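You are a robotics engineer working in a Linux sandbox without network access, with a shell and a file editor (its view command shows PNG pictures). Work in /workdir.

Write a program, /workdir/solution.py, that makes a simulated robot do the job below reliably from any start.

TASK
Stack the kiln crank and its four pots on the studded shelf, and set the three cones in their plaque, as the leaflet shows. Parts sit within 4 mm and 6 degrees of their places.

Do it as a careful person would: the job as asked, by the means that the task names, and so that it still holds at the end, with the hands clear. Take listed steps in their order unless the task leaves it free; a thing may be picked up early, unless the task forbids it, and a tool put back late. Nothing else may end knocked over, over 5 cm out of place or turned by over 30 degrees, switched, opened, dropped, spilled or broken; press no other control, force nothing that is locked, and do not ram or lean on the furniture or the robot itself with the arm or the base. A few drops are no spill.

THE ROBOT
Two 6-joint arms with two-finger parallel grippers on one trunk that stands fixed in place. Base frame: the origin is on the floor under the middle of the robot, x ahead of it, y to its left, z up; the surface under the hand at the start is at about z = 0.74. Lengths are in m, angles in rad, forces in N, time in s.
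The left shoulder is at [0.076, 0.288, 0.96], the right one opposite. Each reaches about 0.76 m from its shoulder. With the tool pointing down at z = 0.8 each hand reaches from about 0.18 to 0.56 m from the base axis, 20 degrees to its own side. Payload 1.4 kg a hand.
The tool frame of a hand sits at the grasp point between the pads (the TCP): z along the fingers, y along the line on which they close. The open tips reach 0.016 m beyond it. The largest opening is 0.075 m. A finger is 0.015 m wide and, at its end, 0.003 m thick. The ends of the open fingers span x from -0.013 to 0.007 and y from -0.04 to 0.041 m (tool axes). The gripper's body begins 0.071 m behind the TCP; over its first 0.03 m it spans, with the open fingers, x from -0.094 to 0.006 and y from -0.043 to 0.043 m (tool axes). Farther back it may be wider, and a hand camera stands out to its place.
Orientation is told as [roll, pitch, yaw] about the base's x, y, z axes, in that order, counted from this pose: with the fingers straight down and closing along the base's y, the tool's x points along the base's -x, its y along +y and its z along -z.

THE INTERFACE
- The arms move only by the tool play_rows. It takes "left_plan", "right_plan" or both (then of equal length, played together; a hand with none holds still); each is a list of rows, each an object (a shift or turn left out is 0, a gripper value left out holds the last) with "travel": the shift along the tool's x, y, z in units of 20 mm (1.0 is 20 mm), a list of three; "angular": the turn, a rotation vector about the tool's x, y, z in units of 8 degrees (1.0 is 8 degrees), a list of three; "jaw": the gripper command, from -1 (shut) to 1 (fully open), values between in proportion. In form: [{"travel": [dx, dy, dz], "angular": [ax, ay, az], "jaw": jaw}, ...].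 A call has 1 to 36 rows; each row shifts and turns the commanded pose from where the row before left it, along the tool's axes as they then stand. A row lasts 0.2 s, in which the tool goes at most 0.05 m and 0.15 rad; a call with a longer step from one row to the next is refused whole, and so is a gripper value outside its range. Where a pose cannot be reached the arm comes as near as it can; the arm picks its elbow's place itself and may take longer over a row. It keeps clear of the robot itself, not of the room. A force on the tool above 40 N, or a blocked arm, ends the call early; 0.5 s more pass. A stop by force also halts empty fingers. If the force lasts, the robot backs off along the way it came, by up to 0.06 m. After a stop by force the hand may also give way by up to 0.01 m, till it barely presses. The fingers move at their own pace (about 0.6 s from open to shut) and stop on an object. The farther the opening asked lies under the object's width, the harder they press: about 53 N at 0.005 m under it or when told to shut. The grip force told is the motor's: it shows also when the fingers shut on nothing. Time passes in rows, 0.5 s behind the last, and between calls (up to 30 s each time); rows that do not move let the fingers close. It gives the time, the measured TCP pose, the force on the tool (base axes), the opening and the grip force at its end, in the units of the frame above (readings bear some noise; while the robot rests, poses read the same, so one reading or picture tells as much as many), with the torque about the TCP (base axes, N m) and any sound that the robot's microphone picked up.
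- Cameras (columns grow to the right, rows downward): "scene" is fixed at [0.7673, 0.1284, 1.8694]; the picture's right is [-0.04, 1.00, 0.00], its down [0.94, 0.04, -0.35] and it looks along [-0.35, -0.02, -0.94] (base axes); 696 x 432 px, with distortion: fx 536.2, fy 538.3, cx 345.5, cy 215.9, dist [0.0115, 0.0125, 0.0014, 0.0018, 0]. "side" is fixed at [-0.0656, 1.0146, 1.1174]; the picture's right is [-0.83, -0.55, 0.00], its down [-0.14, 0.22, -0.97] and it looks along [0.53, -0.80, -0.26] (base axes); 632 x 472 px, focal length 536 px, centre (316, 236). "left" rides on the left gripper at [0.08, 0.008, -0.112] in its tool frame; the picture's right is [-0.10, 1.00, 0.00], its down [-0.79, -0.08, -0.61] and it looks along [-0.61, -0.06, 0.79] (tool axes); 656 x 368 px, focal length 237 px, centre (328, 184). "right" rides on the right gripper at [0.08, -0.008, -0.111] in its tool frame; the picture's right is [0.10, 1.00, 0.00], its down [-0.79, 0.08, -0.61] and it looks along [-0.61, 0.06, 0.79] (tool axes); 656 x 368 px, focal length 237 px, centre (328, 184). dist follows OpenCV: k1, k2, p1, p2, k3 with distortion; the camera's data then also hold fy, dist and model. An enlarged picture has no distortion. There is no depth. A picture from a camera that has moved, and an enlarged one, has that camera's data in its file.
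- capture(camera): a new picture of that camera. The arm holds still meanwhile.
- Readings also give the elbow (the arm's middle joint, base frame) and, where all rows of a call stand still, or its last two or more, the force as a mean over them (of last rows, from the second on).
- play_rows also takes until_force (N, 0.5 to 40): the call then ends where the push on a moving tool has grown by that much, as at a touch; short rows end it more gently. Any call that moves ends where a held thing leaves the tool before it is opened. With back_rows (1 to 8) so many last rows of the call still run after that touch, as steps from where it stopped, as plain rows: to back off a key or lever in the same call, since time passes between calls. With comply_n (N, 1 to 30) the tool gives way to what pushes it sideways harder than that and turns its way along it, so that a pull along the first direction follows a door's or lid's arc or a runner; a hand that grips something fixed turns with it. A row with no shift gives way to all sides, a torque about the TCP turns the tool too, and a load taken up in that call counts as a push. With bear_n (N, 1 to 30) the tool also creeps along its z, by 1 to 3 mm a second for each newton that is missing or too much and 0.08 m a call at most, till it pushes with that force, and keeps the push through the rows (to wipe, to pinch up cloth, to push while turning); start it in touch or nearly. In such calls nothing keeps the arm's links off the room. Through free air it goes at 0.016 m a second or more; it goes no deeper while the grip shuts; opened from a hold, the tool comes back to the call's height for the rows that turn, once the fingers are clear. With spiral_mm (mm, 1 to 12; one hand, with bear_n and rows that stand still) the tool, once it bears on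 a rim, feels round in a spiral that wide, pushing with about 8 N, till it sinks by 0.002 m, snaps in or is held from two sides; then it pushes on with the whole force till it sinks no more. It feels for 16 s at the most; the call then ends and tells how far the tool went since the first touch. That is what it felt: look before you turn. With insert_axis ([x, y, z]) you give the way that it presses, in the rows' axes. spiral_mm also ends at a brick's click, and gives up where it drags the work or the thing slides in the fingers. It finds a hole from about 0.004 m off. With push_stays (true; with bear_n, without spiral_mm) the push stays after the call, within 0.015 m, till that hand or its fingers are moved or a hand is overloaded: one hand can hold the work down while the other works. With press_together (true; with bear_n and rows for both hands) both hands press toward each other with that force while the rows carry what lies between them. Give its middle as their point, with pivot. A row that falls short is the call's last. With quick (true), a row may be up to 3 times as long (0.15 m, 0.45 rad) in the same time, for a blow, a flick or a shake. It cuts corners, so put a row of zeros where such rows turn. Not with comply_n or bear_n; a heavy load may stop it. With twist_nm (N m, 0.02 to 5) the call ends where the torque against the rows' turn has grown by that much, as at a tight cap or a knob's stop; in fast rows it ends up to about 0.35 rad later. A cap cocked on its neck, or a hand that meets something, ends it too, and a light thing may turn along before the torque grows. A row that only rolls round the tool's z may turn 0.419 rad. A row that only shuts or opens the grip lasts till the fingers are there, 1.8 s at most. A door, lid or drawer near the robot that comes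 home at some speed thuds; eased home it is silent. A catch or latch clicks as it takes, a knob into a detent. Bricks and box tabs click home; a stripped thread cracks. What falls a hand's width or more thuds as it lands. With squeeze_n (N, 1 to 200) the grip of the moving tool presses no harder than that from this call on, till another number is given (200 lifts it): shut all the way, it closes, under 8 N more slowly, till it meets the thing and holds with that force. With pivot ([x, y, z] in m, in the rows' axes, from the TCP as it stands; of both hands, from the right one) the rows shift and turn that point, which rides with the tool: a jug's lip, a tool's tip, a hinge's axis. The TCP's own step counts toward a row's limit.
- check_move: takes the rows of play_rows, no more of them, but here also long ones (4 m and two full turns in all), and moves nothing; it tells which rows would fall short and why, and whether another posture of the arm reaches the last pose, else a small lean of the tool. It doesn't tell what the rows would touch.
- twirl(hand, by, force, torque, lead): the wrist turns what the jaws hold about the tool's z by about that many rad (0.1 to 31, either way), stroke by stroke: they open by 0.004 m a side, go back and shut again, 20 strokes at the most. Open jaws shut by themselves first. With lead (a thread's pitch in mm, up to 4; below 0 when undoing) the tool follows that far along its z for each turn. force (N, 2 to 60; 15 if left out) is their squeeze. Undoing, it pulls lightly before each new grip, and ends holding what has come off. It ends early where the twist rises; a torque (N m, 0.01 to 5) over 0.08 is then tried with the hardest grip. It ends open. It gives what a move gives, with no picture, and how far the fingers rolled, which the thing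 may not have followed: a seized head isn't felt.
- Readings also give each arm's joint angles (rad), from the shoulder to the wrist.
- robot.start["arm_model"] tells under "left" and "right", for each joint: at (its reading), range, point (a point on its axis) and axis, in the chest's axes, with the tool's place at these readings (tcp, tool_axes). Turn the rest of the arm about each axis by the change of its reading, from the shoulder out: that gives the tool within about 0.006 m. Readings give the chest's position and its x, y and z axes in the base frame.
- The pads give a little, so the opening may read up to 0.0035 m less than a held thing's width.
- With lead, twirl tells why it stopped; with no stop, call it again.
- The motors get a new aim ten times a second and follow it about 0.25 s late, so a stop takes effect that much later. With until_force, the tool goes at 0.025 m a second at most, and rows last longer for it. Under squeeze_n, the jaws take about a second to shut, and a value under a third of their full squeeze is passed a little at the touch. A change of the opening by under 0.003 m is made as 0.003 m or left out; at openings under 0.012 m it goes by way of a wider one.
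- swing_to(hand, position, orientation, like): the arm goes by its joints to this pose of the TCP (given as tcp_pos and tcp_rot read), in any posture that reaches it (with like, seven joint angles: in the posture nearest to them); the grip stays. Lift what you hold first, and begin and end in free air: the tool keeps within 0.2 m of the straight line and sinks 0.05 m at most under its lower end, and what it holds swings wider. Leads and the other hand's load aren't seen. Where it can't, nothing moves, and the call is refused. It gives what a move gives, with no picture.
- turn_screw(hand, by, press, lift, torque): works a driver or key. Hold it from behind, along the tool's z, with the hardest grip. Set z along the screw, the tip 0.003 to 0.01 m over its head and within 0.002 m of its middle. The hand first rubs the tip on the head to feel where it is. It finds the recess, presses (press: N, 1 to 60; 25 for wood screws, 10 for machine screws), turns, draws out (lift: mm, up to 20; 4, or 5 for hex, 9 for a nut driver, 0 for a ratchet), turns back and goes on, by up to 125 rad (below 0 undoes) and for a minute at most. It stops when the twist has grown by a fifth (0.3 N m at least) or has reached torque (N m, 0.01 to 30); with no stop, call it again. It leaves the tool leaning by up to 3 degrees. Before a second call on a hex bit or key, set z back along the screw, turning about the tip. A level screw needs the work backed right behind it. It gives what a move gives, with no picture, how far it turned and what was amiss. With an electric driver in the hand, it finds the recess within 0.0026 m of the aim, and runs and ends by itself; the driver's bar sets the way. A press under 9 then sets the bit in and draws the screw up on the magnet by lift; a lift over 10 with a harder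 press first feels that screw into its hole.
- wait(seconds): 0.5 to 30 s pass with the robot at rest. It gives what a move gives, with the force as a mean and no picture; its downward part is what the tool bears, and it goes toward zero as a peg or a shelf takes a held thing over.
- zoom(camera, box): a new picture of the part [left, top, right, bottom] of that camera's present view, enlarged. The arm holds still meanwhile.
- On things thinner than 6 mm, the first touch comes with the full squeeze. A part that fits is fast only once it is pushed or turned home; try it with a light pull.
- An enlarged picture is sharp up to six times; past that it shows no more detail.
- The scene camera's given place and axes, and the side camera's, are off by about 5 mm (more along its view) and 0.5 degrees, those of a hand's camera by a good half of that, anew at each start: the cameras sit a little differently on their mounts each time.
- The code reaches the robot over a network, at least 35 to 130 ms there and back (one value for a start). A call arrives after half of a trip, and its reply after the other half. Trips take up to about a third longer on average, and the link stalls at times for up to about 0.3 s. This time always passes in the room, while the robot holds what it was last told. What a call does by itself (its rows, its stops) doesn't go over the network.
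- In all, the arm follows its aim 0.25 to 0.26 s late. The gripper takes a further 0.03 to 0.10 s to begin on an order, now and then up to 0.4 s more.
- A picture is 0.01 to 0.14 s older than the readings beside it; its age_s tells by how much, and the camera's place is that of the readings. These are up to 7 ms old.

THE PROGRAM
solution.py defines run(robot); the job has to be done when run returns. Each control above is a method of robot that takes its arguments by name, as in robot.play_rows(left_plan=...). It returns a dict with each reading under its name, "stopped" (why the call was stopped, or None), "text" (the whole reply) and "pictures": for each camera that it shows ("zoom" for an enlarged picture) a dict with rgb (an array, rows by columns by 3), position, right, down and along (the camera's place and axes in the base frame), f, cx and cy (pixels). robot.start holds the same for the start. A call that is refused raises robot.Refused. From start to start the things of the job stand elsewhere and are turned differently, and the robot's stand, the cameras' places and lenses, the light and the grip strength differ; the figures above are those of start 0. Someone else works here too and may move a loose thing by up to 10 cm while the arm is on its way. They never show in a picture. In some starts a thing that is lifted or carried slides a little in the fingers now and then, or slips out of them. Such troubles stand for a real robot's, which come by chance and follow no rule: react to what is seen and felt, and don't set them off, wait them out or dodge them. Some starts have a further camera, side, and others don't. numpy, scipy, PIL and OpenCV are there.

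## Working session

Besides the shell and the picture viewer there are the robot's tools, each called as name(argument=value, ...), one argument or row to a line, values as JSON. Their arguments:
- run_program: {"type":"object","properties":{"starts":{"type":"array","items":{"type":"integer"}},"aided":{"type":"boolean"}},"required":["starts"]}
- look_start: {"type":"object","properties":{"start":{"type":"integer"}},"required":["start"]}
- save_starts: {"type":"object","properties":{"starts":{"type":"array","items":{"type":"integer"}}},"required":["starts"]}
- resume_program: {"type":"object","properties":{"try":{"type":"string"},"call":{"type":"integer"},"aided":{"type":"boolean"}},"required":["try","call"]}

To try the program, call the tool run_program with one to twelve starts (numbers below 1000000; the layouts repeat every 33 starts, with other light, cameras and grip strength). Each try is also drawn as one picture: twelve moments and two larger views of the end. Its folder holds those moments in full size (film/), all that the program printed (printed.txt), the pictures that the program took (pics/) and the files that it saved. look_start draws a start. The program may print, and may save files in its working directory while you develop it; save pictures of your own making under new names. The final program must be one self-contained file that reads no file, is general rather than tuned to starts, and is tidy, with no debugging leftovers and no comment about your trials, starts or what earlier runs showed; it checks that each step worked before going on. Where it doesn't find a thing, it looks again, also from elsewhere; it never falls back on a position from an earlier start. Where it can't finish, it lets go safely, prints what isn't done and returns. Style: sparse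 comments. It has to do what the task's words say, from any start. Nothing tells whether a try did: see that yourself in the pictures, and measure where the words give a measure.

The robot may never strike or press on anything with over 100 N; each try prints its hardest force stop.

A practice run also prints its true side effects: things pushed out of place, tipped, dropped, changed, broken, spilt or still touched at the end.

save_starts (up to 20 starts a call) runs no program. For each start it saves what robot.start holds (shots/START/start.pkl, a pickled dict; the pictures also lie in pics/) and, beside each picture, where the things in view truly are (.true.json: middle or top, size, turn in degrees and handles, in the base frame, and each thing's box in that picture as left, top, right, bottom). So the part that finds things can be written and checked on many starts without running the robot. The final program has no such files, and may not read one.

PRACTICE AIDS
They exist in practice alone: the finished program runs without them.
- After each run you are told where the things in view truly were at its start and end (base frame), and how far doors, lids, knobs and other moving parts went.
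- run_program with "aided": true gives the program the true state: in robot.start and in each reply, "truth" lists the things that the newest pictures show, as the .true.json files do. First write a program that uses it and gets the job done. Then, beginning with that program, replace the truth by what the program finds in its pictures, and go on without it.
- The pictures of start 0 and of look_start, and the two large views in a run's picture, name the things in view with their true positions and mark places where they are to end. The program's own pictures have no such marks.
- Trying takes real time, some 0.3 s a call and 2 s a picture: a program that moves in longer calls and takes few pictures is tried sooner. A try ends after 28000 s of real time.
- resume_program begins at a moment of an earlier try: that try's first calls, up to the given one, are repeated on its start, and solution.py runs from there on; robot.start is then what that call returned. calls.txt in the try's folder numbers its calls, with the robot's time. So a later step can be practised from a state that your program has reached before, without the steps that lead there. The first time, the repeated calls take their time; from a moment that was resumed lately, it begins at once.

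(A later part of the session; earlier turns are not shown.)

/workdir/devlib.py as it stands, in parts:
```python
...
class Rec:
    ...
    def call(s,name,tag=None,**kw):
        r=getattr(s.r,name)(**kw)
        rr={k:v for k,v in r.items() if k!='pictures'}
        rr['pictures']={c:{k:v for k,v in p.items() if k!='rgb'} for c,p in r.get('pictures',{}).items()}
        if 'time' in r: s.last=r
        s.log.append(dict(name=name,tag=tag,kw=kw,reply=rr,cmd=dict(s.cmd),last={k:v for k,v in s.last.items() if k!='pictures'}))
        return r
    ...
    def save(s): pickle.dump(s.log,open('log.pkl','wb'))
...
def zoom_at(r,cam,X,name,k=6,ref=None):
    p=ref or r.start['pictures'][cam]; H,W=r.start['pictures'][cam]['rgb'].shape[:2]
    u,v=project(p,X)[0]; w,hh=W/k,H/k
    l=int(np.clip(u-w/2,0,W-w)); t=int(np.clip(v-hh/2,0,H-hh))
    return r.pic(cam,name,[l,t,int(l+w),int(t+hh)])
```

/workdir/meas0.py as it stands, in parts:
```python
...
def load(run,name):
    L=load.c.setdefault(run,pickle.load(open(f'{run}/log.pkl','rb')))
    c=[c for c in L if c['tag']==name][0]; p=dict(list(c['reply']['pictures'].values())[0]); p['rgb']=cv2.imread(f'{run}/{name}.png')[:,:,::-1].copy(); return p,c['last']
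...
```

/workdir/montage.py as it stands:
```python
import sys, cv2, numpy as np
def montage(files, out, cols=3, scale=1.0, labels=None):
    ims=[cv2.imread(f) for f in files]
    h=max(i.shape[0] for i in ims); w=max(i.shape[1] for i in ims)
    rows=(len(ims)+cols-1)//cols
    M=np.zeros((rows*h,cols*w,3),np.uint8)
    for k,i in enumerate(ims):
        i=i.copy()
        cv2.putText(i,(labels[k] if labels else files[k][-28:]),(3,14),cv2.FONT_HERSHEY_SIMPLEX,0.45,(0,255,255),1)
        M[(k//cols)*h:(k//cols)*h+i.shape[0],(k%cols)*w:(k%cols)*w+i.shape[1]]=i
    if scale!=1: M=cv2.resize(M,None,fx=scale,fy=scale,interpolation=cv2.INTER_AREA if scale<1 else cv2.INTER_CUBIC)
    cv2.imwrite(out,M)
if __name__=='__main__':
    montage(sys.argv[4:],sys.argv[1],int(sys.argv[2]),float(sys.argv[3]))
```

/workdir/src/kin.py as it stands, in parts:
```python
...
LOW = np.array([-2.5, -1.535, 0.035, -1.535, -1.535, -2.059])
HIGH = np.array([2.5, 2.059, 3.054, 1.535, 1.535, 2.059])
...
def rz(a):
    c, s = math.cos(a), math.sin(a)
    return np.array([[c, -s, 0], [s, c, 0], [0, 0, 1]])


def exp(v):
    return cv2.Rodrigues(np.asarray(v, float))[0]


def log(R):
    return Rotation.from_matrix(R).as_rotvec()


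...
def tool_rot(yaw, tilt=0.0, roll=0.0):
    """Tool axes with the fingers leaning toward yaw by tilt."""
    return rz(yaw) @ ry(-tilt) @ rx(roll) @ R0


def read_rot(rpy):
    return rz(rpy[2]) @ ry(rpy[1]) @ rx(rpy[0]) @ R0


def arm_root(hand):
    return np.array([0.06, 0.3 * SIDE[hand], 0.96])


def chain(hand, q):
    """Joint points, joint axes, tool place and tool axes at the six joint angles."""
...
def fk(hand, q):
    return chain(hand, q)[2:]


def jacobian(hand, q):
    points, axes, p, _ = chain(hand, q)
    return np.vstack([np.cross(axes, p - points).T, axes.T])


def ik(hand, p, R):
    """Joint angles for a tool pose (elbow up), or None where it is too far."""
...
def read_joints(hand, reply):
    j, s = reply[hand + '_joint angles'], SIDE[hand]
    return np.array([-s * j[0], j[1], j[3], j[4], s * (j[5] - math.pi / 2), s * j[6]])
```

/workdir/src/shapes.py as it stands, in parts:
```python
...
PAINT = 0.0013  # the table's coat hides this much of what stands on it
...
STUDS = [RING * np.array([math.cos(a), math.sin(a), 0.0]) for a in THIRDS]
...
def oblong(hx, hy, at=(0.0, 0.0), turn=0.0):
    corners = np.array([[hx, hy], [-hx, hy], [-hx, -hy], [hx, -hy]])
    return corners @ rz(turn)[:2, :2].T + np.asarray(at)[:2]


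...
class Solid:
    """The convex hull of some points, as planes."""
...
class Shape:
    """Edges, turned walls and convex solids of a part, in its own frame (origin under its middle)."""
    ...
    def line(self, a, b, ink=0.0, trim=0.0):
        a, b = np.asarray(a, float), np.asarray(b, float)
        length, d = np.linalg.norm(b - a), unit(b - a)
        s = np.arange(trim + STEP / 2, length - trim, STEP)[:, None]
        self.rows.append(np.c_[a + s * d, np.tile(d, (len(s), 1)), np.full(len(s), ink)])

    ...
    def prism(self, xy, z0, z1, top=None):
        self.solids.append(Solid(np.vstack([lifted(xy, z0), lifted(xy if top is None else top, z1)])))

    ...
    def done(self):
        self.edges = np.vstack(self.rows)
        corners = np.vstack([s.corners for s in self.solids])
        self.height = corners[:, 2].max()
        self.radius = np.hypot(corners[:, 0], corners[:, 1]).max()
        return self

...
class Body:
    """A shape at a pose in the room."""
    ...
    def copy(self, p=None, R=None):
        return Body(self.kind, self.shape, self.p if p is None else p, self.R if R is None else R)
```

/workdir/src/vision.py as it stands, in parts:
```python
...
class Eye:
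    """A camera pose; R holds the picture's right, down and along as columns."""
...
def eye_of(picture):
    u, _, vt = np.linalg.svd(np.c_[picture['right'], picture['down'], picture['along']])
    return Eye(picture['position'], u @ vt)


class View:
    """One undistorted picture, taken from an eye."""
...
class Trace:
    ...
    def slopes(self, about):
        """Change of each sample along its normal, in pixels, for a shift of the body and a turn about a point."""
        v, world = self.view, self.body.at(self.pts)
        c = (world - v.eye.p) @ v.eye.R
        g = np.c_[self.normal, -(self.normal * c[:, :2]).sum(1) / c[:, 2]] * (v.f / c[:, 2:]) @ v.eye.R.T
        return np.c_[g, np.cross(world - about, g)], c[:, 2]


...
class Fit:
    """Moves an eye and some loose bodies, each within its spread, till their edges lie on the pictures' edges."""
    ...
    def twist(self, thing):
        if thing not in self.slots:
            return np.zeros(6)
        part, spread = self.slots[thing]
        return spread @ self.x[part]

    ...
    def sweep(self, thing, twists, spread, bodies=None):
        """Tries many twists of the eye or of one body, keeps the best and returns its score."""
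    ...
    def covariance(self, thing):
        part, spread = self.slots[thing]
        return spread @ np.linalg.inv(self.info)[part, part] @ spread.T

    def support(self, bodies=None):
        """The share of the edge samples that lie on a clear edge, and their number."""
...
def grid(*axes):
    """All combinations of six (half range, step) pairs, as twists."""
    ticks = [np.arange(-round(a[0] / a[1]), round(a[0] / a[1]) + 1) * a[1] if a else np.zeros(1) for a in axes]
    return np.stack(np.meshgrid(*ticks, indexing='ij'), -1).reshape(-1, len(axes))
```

```bash
cd /workdir
cat > src/arm.py <<'E'
from vision import *

OPEN = 0.075
BLOCKS = {
    'zero': ([0] * 6, [0.025, 0.02, 0.02, 0.03, 0.03, 0.04]),
    'base': ([0] * 5, [0.015, 0.015, 0.008, 0.015, 0.015]),
    'mount': ([0] * 6, [0.003] * 3 + [0.005] * 3),
    'sag': ([0.0007, 0.0006, 0.0045, 0.01], [0.0006, 0.0006, 0.003, 0.005]),
    'lash': ([0.0018, 0.0006, 0.0004, 0.0004, 0.0004, 0.0005], [0.0008] + [0.0003] * 5),
    'rest': ([0] * 6, [0.0006] * 3 + [0.0012] * 3),
}
ENDS = np.cumsum([0] + [len(m) for m, _ in BLOCKS.values()])
PART = {name: slice(a, b) for name, a, b in zip(BLOCKS, ENDS, ENDS[1:])}
MEANS, SIZES = (np.concatenate(column).astype(float) for column in zip(*BLOCKS.values()))
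JITTER = np.array([0.0003] * 3 + [0.0007] * 3)


class Trouble(Exception):
    """A step did not work."""


def weight_torques(points, axes, p, R):
    masses = [(1.4, (points[1] + points[2]) / 2), (1.0, (points[2] + points[3]) / 2), (0.45, points[3]),
              (0.4, points[4] + 0.02 * R[:, 2]), (0.7, p + R @ [-0.044, 0, -0.09])]
    out = []
    for j in range(1, 5):
        moment = sum(m * (c - points[j]) for m, c in masses[j - 1:])
        out.append(9.81 * (moment[0] * axes[j][1] - moment[1] * axes[j][0]))
    return np.array(out)


def jaw_for(width):
    return float(np.clip(2 * width / OPEN - 1, -1, 1))


class Arm:
    """Moves one arm, and learns from its camera where the hand truly is (a Kalman filter over the arm's faults)."""

    def __init__(self, robot, hand):
        self.robot, self.hand = robot, hand
        self.x, self.P = MEANS.copy(), np.diag(SIZES ** 2)
        self.slack = np.zeros(6)
        self.q = read_joints(hand, robot.start)
        self.read(robot.start)
        self.aim, self.seen_at = self.q.copy(), self.q.copy()
        picture = robot.start['pictures'][hand]
        eye, (p, R) = eye_of(picture), fk(hand, self.q)
        self.lens = (float(picture['f']), np.array([picture['cx'], picture['cy']]), np.array(picture['rgb'].shape[1::-1]))
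        self.camera = (R.T @ (eye.p - p), R.T @ eye.R)
        self.opening = self.width
        self.load = None

    def read(self, reply):
        q = read_joints(self.hand, reply)
        p, R = fk(self.hand, q)
        miss = np.r_[reply[self.hand + '_tcp_pos'] - p, log(read_rot(reply[self.hand + '_tcp_rot']) @ R.T)]
        w = np.array([8.0] * 3 + [1.0] * 3)
        J = jacobian(self.hand, q) * w[:, None]
        q = q + np.linalg.solve(J.T @ J + 0.3 * np.eye(6), J.T @ (miss * w))
        self.take_up(q)
        self.width, self.squeeze = reply[self.hand + '_width'], reply[self.hand + '_finger_force']
        self.force = np.array(reply.get(self.hand + '_mean force', reply[self.hand + '_force']))

    def take_up(self, q):
        self.slack = np.clip(self.slack - (q - self.q) / (MEANS[PART['lash']] + 0.0005), -1, 1)
        self.q = q

    def bend(self, q, x):
        d = x[PART['zero']] + x[PART['lash']] * self.slack
        d[1:5] += x[PART['sag']] * weight_torques(*chain(self.hand, q))
        return d

    def frame(self, x):
        """The turn and shift from the arm's own frame to the room's."""
        base, root = x[PART['base']], arm_root(self.hand)
        turn = exp([base[3], base[4], 0.0])
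        return turn, root + base[:3] - turn @ root

    def links(self, q):
        """The true joint points, joint axes and tool pose at these readings."""
        points, axes, p, R = chain(self.hand, q + self.bend(q, self.x))
        turn, shift = self.frame(self.x)
        return points @ turn.T + shift, axes @ turn.T, turn @ p + shift, turn @ R

    def tool(self, x=None):
        x = self.x if x is None else x
        p, R = fk(self.hand, self.q + self.bend(self.q, x))
        (turn, shift), rest = self.frame(x), x[PART['rest']]
        return turn @ p + shift + rest[:3], exp(rest[3:]) @ turn @ R

    def lens_pose(self, x=None):
        """The camera's pose in the tool's frame."""
        mount = (self.x if x is None else x)[PART['mount']]
        return self.camera[0] + mount[:3], exp(mount[3:]) @ self.camera[1]

    def eye(self, x=None):
        (p, R), (at, axes) = self.tool(x), self.lens_pose(x)
        return Eye(p + R @ at, R @ axes)

    def joints(self, p, R, exact=True):
        """The readings at which the tool truly has this pose, or None."""
        turn, shift = self.frame(self.x)
        if exact:
            rest = self.x[PART['rest']]
            p, R = p - rest[:3], exp(-rest[3:]) @ R
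        q = ik(self.hand, turn.T @ (p - shift), turn.T @ R)
        if q is None:
            return None
        q = q - self.x[PART['zero']]
        return q + self.x[PART['zero']] - self.bend(q, self.x) if exact else q

    def expect(self):
        """The camera pose that the model expects, a square root of its covariance, and its slopes."""
        keep, rest = math.exp(-np.abs(self.q - self.seen_at).max() / 0.4), PART['rest']
        self.seen_at = self.q.copy()
        self.x[rest] *= keep
        self.P[rest] *= keep
        self.P[:, rest] *= keep
        self.P[rest, rest] += np.diag((1 - keep ** 2) * SIZES[rest] ** 2)
        eye, J = self.eye(), []
        for step in np.eye(len(self.x)) * 1e-5:
            other = self.eye(self.x + step)
            J.append(np.r_[other.p - eye.p, log(other.R @ eye.R.T)] / 1e-5)
        J = np.array(J).T
        return eye, np.linalg.cholesky(J @ self.P @ J.T + np.diag(JITTER ** 2)), J

    def learn(self, J, root, twist, covariance):
        S = root @ root.T
        gain = self.P @ J.T @ np.linalg.inv(S)
        self.x = self.x + gain @ twist
        self.P = self.P - gain @ (S - covariance) @ gain.T

    def play(self, path, width=None, hold=0, pace=1.0, **options):
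        """Plays joint waypoints as rows; returns whether all of them ran."""
        if width is not None:
            self.opening = width
        poses, q = [fk(self.hand, self.aim)], self.aim
        for goal in path:
            (p0, A), (p1, B) = poses[-1], fk(self.hand, goal)
            size = max(np.abs(goal - q).max() / 0.1, np.linalg.norm(p1 - p0) / 0.035, np.linalg.norm(log(A.T @ B)) / 0.11)
            n = max(1, math.ceil(size / pace))
            poses += [fk(self.hand, q + (goal - q) * k / n) for k in range(1, n + 1)]
            q = goal
        rows = [{'travel': (A.T @ (p1 - p0) / 0.02).tolist(), 'angular': (np.degrees(log(A.T @ B)) / 8).tolist()}
                for (p0, A), (p1, B) in zip(poses, poses[1:])]
        rows += [{} for _ in range(hold)]
        if width is not None:
            rows[0]['jaw'] = jaw_for(width)
        for first in range(0, len(rows), 36):
            reply = self.robot.play_rows(**{self.hand + '_plan': rows[first:first + 36]}, **options)
            if reply['stopped'] or any('out of reach' in key for key in reply):
                self.read(reply)
                self.aim = self.q.copy()
                return False
        for goal in path[:-1]:
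            self.take_up(goal)
        self.read(reply)
        self.aim = q
        return True

    def grip(self, width, squeeze=200):
        return self.play([], width, hold=1, squeeze_n=squeeze)

    def shift(self, p, R, pace=0.5, **options):
        """A straight move to a true pose that carries the present lag of the joints along."""
        p0, A = self.tool()
        n = max(1, math.ceil(max(np.linalg.norm(p - p0) / 0.015, np.linalg.norm(log(R @ A.T)) / 0.05)))
        path = [self.joints(p0 + (p - p0) * k / n, exp(log(R @ A.T) * k / n) @ A) for k in range(1, n + 1)]
        if any(q is None for q in path):
            raise Trouble('a pose is out of reach')
        lag = np.clip(self.aim - self.q, -0.03, 0.03)
        return self.play([np.clip(q + lag, LOW, HIGH) for q in path], pace=pace, **options)

    def settle(self, p, R, slack=0.0005, tries=8, point=(0, 0, 0), upright=0.001):
        """Nudges the command till a point of the tool stands where that pose puts it; returns the miss."""
        for left in range(tries, -1, -1):
            at, axes = self.tool()
            miss = p + R @ point - at - axes @ point
            lean = np.linalg.norm(log(R @ axes.T))
            if left == 0 or (math.hypot(*miss[:2]) < slack and abs(miss[2]) < upright and lean < 0.008 + 8 * slack):
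                return miss
            if not self.shift(p, R):
                raise Trouble('the arm was stopped')
E
cat > exp3.py <<'E'
import sys; sys.path.insert(0,'/workdir'); sys.path.insert(0,'/workdir/src')
from devlib import Rec,project,zoom_at
from arm import *
import pickle
class Tap:
    def __init__(s,robot): s.rec=Rec(robot); s.start=robot.start; s.Refused=robot.Refused
    def __getattr__(s,n): return lambda **kw: s.rec.call(n,**kw)
def gripper_mask(w):
    s=Shape(); s.line((0,0,0),(0,0,0.002))
    for sg in (1,-1):
        s.solids.append(Solid([(x,sg*(w/2+y),z) for x,y,z in [(-0.009,0,0.016),(0.006,0,0.016),(-0.009,0.003,0.016),(0.006,0.003,0.016),(0.008,0,-0.06),(0.008,0.03,-0.06),(-0.075,0,-0.06),(-0.075,0.03,-0.06)]]))
    s.prism(oblong(0.05,0.055,(-0.044,0)),-0.11,-0.056)
    return s.done()
def world():
    DIM=pickle.load(open('/workdir/tmp/dim.pkl','rb'))
    MK=dict(shelf=make_shelf,tall=make_pillar,short=make_pillar,setter=make_setter,blue=make_pot,pink=make_pot,green=make_pot,yellow=make_bowl,plaque=make_holder,rack=make_holder,cone=make_cone)
    SH={k:MK[k](**DIM[k]) for k in DIM}
    M,_,_=pickle.load(open('/workdir/tmp/map0.pkl','rb')); return [Body(k,SH[k],p,R) for k,p,R in M]
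f=open('out.txt','w')
states={}
def look(t,a,B,name,wide=False):
    pic=t.rec.pic(a.hand,name); eye,root,J=a.expect(); v=View(pic,eye); G=Body('gripper',gripper_mask(a.width),*a.tool())
    F=Fit([v],B,{},root,[G],[G],gap=3)
    if wide:
        F.sweep(eye,grid(0,0,0,(0.12,0.02),(0.12,0.02),(0.12,0.02)),6)
    F.sweep(eye,grid((0.008,0.008),(0.008,0.008),(0.008,0.008),(0.04,0.01),(0.04,0.01),(0.04,0.01)),3)
    F.settle((8,6,5,4,3,3,2,2)); a.learn(J,root,F.twist(eye),F.covariance(eye))
    print(name,(F.twist(eye)*1000).round(1),F.support(),file=f); note(a,name)
def note(a,name): e=a.eye(); states[name]=dict(tool=a.tool(),eye=(e.p,e.R),links=a.links(a.q),width=a.width,hand=a.hand)
def go(a,p,R,**kw):
    q=a.joints(np.array(p,float),R); assert q is not None and (q>LOW).all() and (q<HIGH).all(),(p,q)
    ok=a.play([q],**kw)
    if not ok: print('stopped',p,file=f)
def close(t,a,X,name,k=3):
    e=a.eye(); ref=dict(position=e.p,right=e.R[:,0],down=e.R[:,1],along=e.R[:,2],f=237.3,cx=328,cy=184)
    zoom_at(t.rec,a.hand,X,name,k,ref); note(a,name)
def run(robot):
    t=Tap(robot); B=world(); L,Rr=Arm(t,'left'),Arm(t,'right'); K={b.kind:b for b in B}
    try:
        look(t,L,B,'L0',True); look(t,Rr,B,'R0',True)
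        go(L,[0.42,0.25,0.9],tool_rot(0.6,0.1)); look(t,L,B,'L1')
        go(L,[0.5,0.15,0.9],tool_rot(-0.8,0.4)); look(t,L,B,'L2')
        # gripper views
        for i,(R,w) in enumerate([(tool_rot(0,np.pi/2-0.2),0.075),(tool_rot(0,np.pi/2-0.2)@rz(1.57),0.075),(tool_rot(0,np.pi/2-0.2)@rz(-1.57),0.02),(tool_rot(0,np.pi/2-0.2),0.02)]):
            go(L,[0.6,0.3,1.0],R,width=w,hold=3); c=np.array([0.5,0.3,1.03])
            zoom_at(t.rec,'scene',c,'gs%d'%i,2.0); zoom_at(t.rec,'side',c,'gd%d'%i,1.8); note(L,'gs%d'%i)
        for i,w in enumerate((0.075,0.05,0.025,0.0)):
            go(L,[0.4,0.5,0.88],tool_rot(0.5),width=w,hold=4); t.rec.pic('left','f%d'%i,[218,100,438,224]); note(L,'f%d'%i)
        # furniture
        go(L,[0.38,0.1,1.1],tool_rot(-1.2,0.5),width=0.075); t.rec.pic('left','fu0'); note(L,'fu0')
        go(L,[0.5,0.15,1.1],tool_rot(-1.5,0.6)); t.rec.pic('left','fu1'); note(L,'fu1')
        go(L,[0.45,0.3,1.05],tool_rot(0,0.6)); t.rec.pic('left','fu2'); note(L,'fu2')
        go(L,[0.25,0.1,1.05],tool_rot(-1.2,0.3)); t.rec.pic('left','fu3'); note(L,'fu3')
        # close-ups
        go(L,[0.33,0.2,0.9],tool_rot(-0.3,0.1)); go(L,[0.35,0.2,0.82],tool_rot(-0.3,0.1)); look(t,L,B,'L3'); close(t,L,K['plaque'].p,'plaque0')
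        go(L,[0.35,0.24,0.82],tool_rot(-1.3,0.3)); look(t,L,B,'L4'); close(t,L,K['plaque'].p,'plaque1')
        go(L,[0.45,0.24,0.9],tool_rot(0,0.3)); st=K['shelf'].at(STUDS[1]+[0,0,0.02])
        go(L,st+[0,0,0.04],tool_rot(-0.2,0.5)); look(t,L,B,'L5'); close(t,L,st,'stud',6)
        go(L,[0.4,0.35,0.95],tool_rot(0,0.2))
        go(Rr,[0.36,-0.1,0.92],tool_rot(0.9,0.2)); look(t,Rr,B,'R1')
        go(Rr,[0.45,-0.2,0.92],tool_rot(-0.2,0.3)); look(t,Rr,B,'R2')
        y=K['yellow'].p; go(Rr,[0.36,-0.27,0.92],tool_rot(0.2,0.4)); go(Rr,[0.36,-0.28,0.86],tool_rot(0.0,0.6)); look(t,Rr,B,'R3'); close(t,Rr,y+[0,0,0.02],'yellow',3)
        go(Rr,[0.33,-0.2,0.93],tool_rot(0.3,0.4))
        go(Rr,[0.31,-0.02,0.9],tool_rot(0.3,0.5)); go(Rr,[0.31,-0.02,0.85],tool_rot(0.3,0.5)); look(t,Rr,B,'R4'); close(t,Rr,K['rack'].p+[0,0,0.03],'cones0',2.5)
        go(Rr,[0.3,0.02,0.88],tool_rot(1.2,0.5)); look(t,Rr,B,'R5'); close(t,Rr,K['rack'].p+[0,0,0.03],'cones1',2.5); close(t,Rr,np.array([0.306,0.093,0.78]),'pillar',4)
        zoom_at(t.rec,'side',K['rack'].p+[0,0,0.03],'cones2',6)
    finally:
        t.rec.save(); pickle.dump(states,open('states.pkl','wb')); f.close()
E
cp exp3.py solution.py
```

```text
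(no output)
```

run_program(
  starts=[0],
  aided=true,
)

```text
start 0: the program crashed; ended at 47 s after 28 calls; force stops 0; side effects: none; picture: runs/007_start0/film.png
truly, at the start (base frame, m): studded kiln shelf middle [0.537, 0.138, 0.752], turned -92.0 degrees; blue sake cup middle [0.566, -0.202, 0.768], turned -83.0 degrees; tall crank pillar middle [0.627, -0.199, 0.785], turned 36.0 degrees; tall crank pillar middle [0.376, -0.079, 0.785], turned 167.0 degrees; tall crank pillar middle [0.359, -0.138, 0.785], turned -26.0 degrees; three-armed setter middle [0.394, 0.339, 0.746], turned -93.0 degrees; pink ramekin middle [0.534, -0.054, 0.755], turned -32.0 degrees; short crank pillar middle [0.306, 0.093, 0.77], turned 108.0 degrees; short crank pillar middle [0.636, -0.016, 0.77], turned 157.0 degrees; short crank pillar middle [0.468, -0.28, 0.77], turned -80.0 degrees; three-armed setter middle [0.564, 0.336, 0.746], turned -90.0 degrees; green ramekin middle [0.358, -0.235, 0.755], turned -145.0 degrees; short crank pillar middle [0.476, -0.144, 0.77], turned -18.0 degrees; short crank pillar middle [0.386, 0.114, 0.77], turned -47.0 degrees; short crank pillar middle [0.605, -0.118, 0.77], turned -39.0 degrees; three-armed setter middle [0.518, 0.539, 0.746], turned 27.0 degrees
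truly, at the end (base frame, m): studded kiln shelf middle [0.537, 0.138, 0.752], turned -92.0 degrees; blue sake cup middle [0.566, -0.202, 0.768], turned -83.0 degrees; tall crank pillar middle [0.627, -0.199, 0.785], turned 36.0 degrees; tall crank pillar middle [0.376, -0.079, 0.785], turned 167.0 degrees; tall crank pillar middle [0.359, -0.138, 0.785], turned -26.0 degrees; three-armed setter middle [0.394, 0.339, 0.746], turned -93.0 degrees; pink ramekin middle [0.534, -0.054, 0.755], turned -32.0 degrees; short crank pillar middle [0.306, 0.093, 0.77], turned 108.0 degrees; short crank pillar middle [0.636, -0.016, 0.77], turned 157.0 degrees; short crank pillar middle [0.468, -0.28, 0.77], turned -80.0 degrees; three-armed setter middle [0.564, 0.336, 0.746], turned -90.0 degrees; green ramekin middle [0.358, -0.235, 0.755], turned -145.0 degrees; short crank pillar middle [0.476, -0.144, 0.77], turned -18.0 degrees; short crank pillar middle [0.386, 0.114, 0.77], turned -47.0 degrees; short crank pillar middle [0.605, -0.118, 0.77], turned -39.0 degrees; three-armed setter middle [0.518, 0.539, 0.746], turned 27.0 degrees
Traceback (most recent call last):
  File "solution.py", line 51, in run
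    go(L,[0.5,0.15,1.1],tool_rot(-1.5,0.6)); t.rec.pic('left','fu1'); note(L,'fu1')
    ~~^^^^^^^^^^^^^^^^^^^^^^^^^^^^^^^^^^^^^
  File "solution.py", line 31, in go
    q=a.joints(np.array(p,float),R); assert q is not None and (q>LOW).all() and (q<HIGH).all(),(p,q)
                                            ^^^^^^^^^^^^^^^^^^^^^^^^^^^^^^^^^^^^^^^^^^^^^^^^^^
AssertionError: ([0.5, 0.15, 1.1], None)
```

```bash
cd /workdir/runs/007_start0; cat out.txt; python3 ../../montage.py ../../tmp/m1.png 3 1 plaque0.png plaque1.png stud.png yellow.png cones0.png cones1.png pillar.png cones2.png f0.png
```

```text
L0 [  0.8   3.5  -2.9  18.3 -34.4 -25.5] (np.float32(0.93362564), 1684)
R0 [  2.3   2.5   6.2 -28.   10.9 -62. ] (np.float32(0.9360783), 1405)
L1 [-3.3  2.4  0.4 -8.6  2.8  0.2] (np.float32(0.9384248), 962)
L2 [ 1.9 -5.5  0.9 -6.9 -0.5 -0.2] (np.float32(0.8910224), 968)[ WARN:0@0.019] global loadsave.cpp:275 findDecoder imread_('plaque0.png'): can't open/read file: check file path/integrity
[ WARN:0@0.019] global loadsave.cpp:275 findDecoder imread_('plaque1.png'): can't open/read file: check file path/integrity
[ WARN:0@0.019] global loadsave.cpp:275 findDecoder imread_('stud.png'): can't open/read file: check file path/integrity
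[ WARN:0@0.019] global loadsave.cpp:275 findDecoder imread_('yellow.png'): can't open/read file: check file path/integrity
[ WARN:0@0.019] global loadsave.cpp:275 findDecoder imread_('cones0.png'): can't open/read file: check file path/integrity
[ WARN:0@0.019] global loadsave.cpp:275 findDecoder imread_('cones1.png'): can't open/read file: check file path/integrity
[ WARN:0@0.019] global loadsave.cpp:275 findDecoder imread_('pillar.png'): can't open/read file: check file path/integrity
[ WARN:0@0.019] global loadsave.cpp:275 findDecoder imread_('cones2.png'): can't open/read file: check file path/integrity
Traceback (most recent call last):
  File "/workdir/runs/007_start0/../../montage.py", line 14, in <module>
    montage(sys.argv[4:],sys.argv[1],int(sys.argv[2]),float(sys.argv[3]))
    ~~~~~~~^^^^^^^^^^^^^^^^^^^^^^^^^^^^^^^^^^^^^^^^^^^^^^^^^^^^^^^^^^^^^^
  File "/workdir/runs/007_start0/../../montage.py", line 4, in montage
    h=max(i.shape[0] for i in ims); w=max(i.shape[1] for i in ims)
  File "/workdir/runs/007_start0/../../montage.py", line 4, in <genexpr>
    h=max(i.shape[0] for i in ims); w=max(i.shape[1] for i in ims)
          ^^^^^^^
AttributeError: 'NoneType' object has no attribute 'shape'
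```

View /workdir/tmp/m1.png

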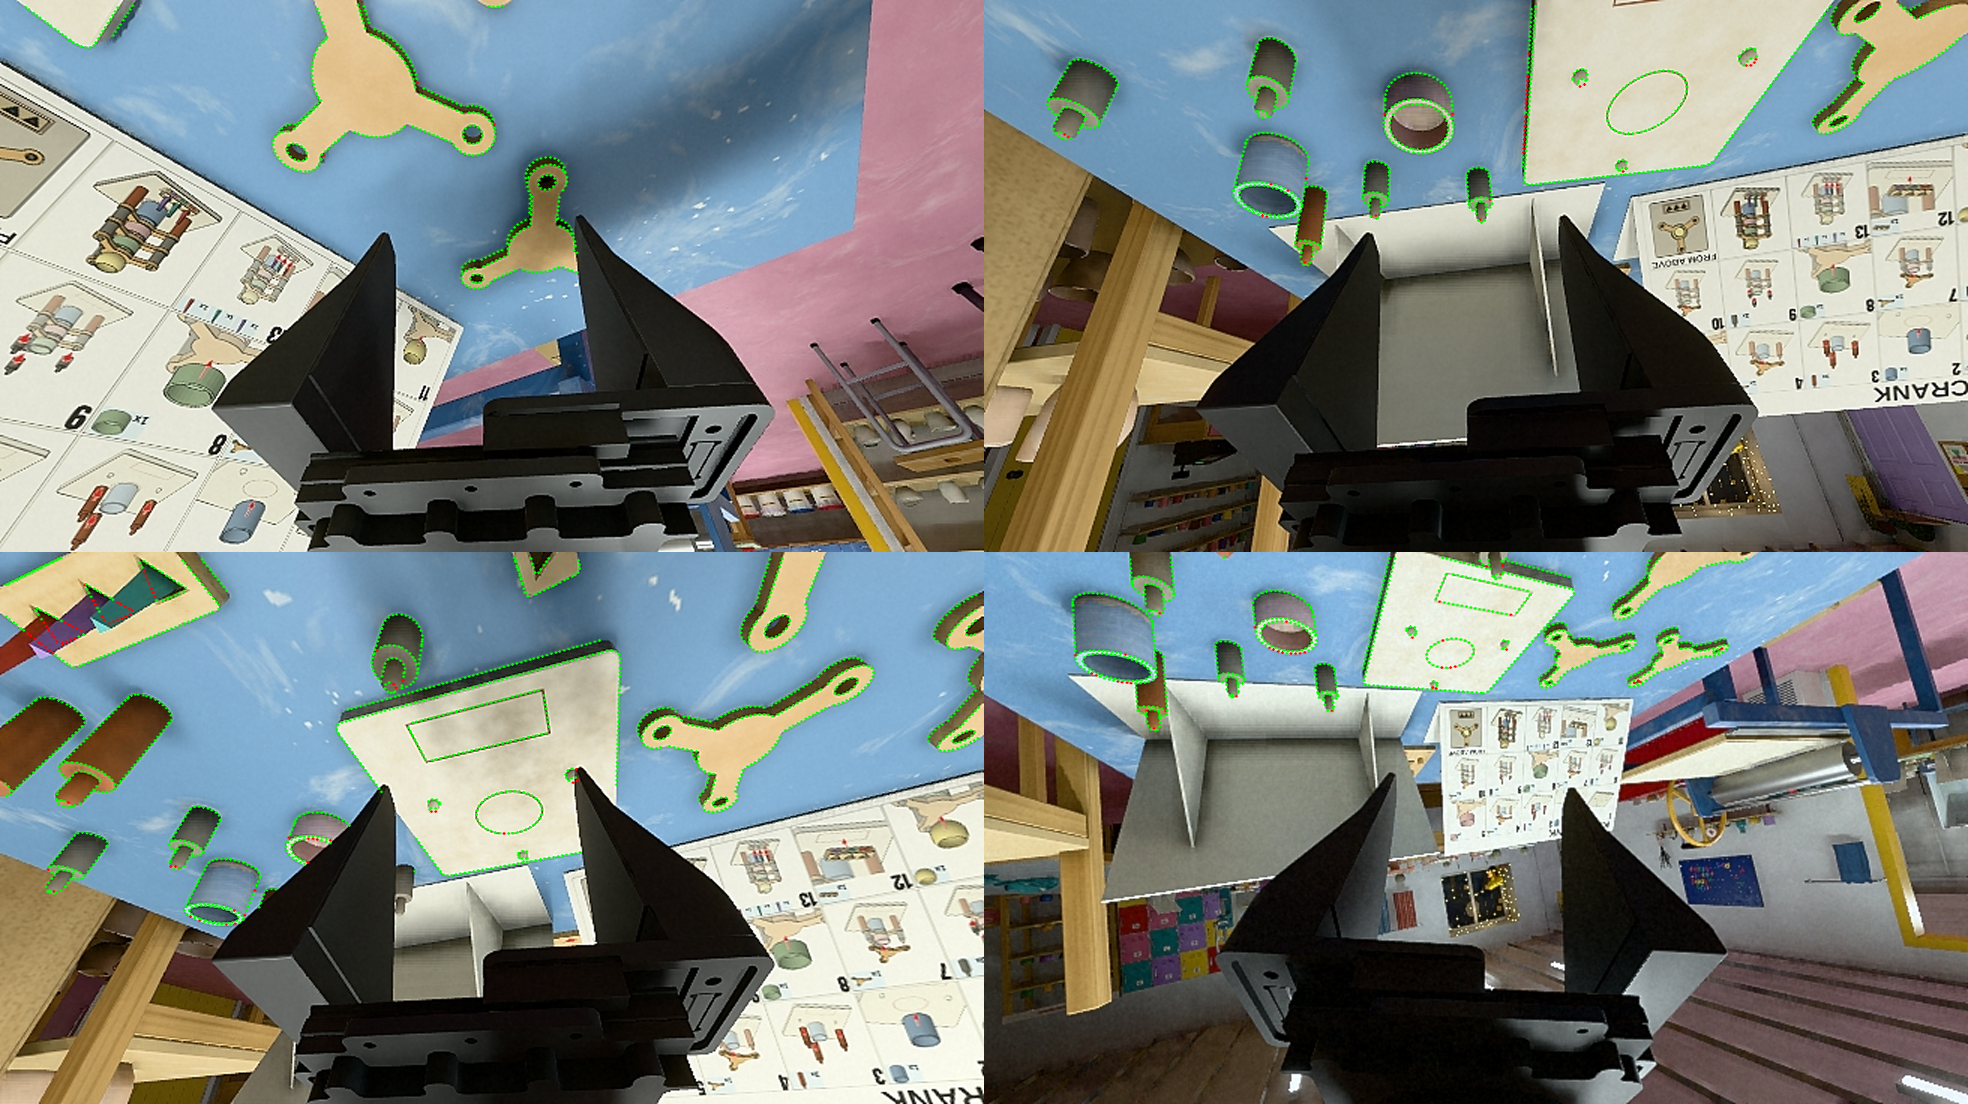

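```bash
cd /workdir && ls && ls runs/007_start0 && wc -l src/*.py
```

```text
__pycache__
ba.py
cal1.py
cal2.py
cal3.py
cal4.py
cal5.py
devlib.py
exp2.py
exp3.py
furn.py
lay.py
meas0.py
montage.py
ortho0.py
pics
runs
shots
solution.py
src
start0
stitch.py
tmp
viz.py
L0.png
L1.png
L2.png
R0.png
calls.txt
f0.png
f1.png
f2.png
f3.png
film
film.png
fu0.png
gd0.png
gd1.png
gd2.png
gd3.png
gs0.png
gs1.png
gs2.png
gs3.png
log.pkl
out.txt
pics
printed.txt
solution.py
states.pkl
  183 src/arm.py
  107 src/kin.py
  223 src/shapes.py
  250 src/vision.py
  763 total
```

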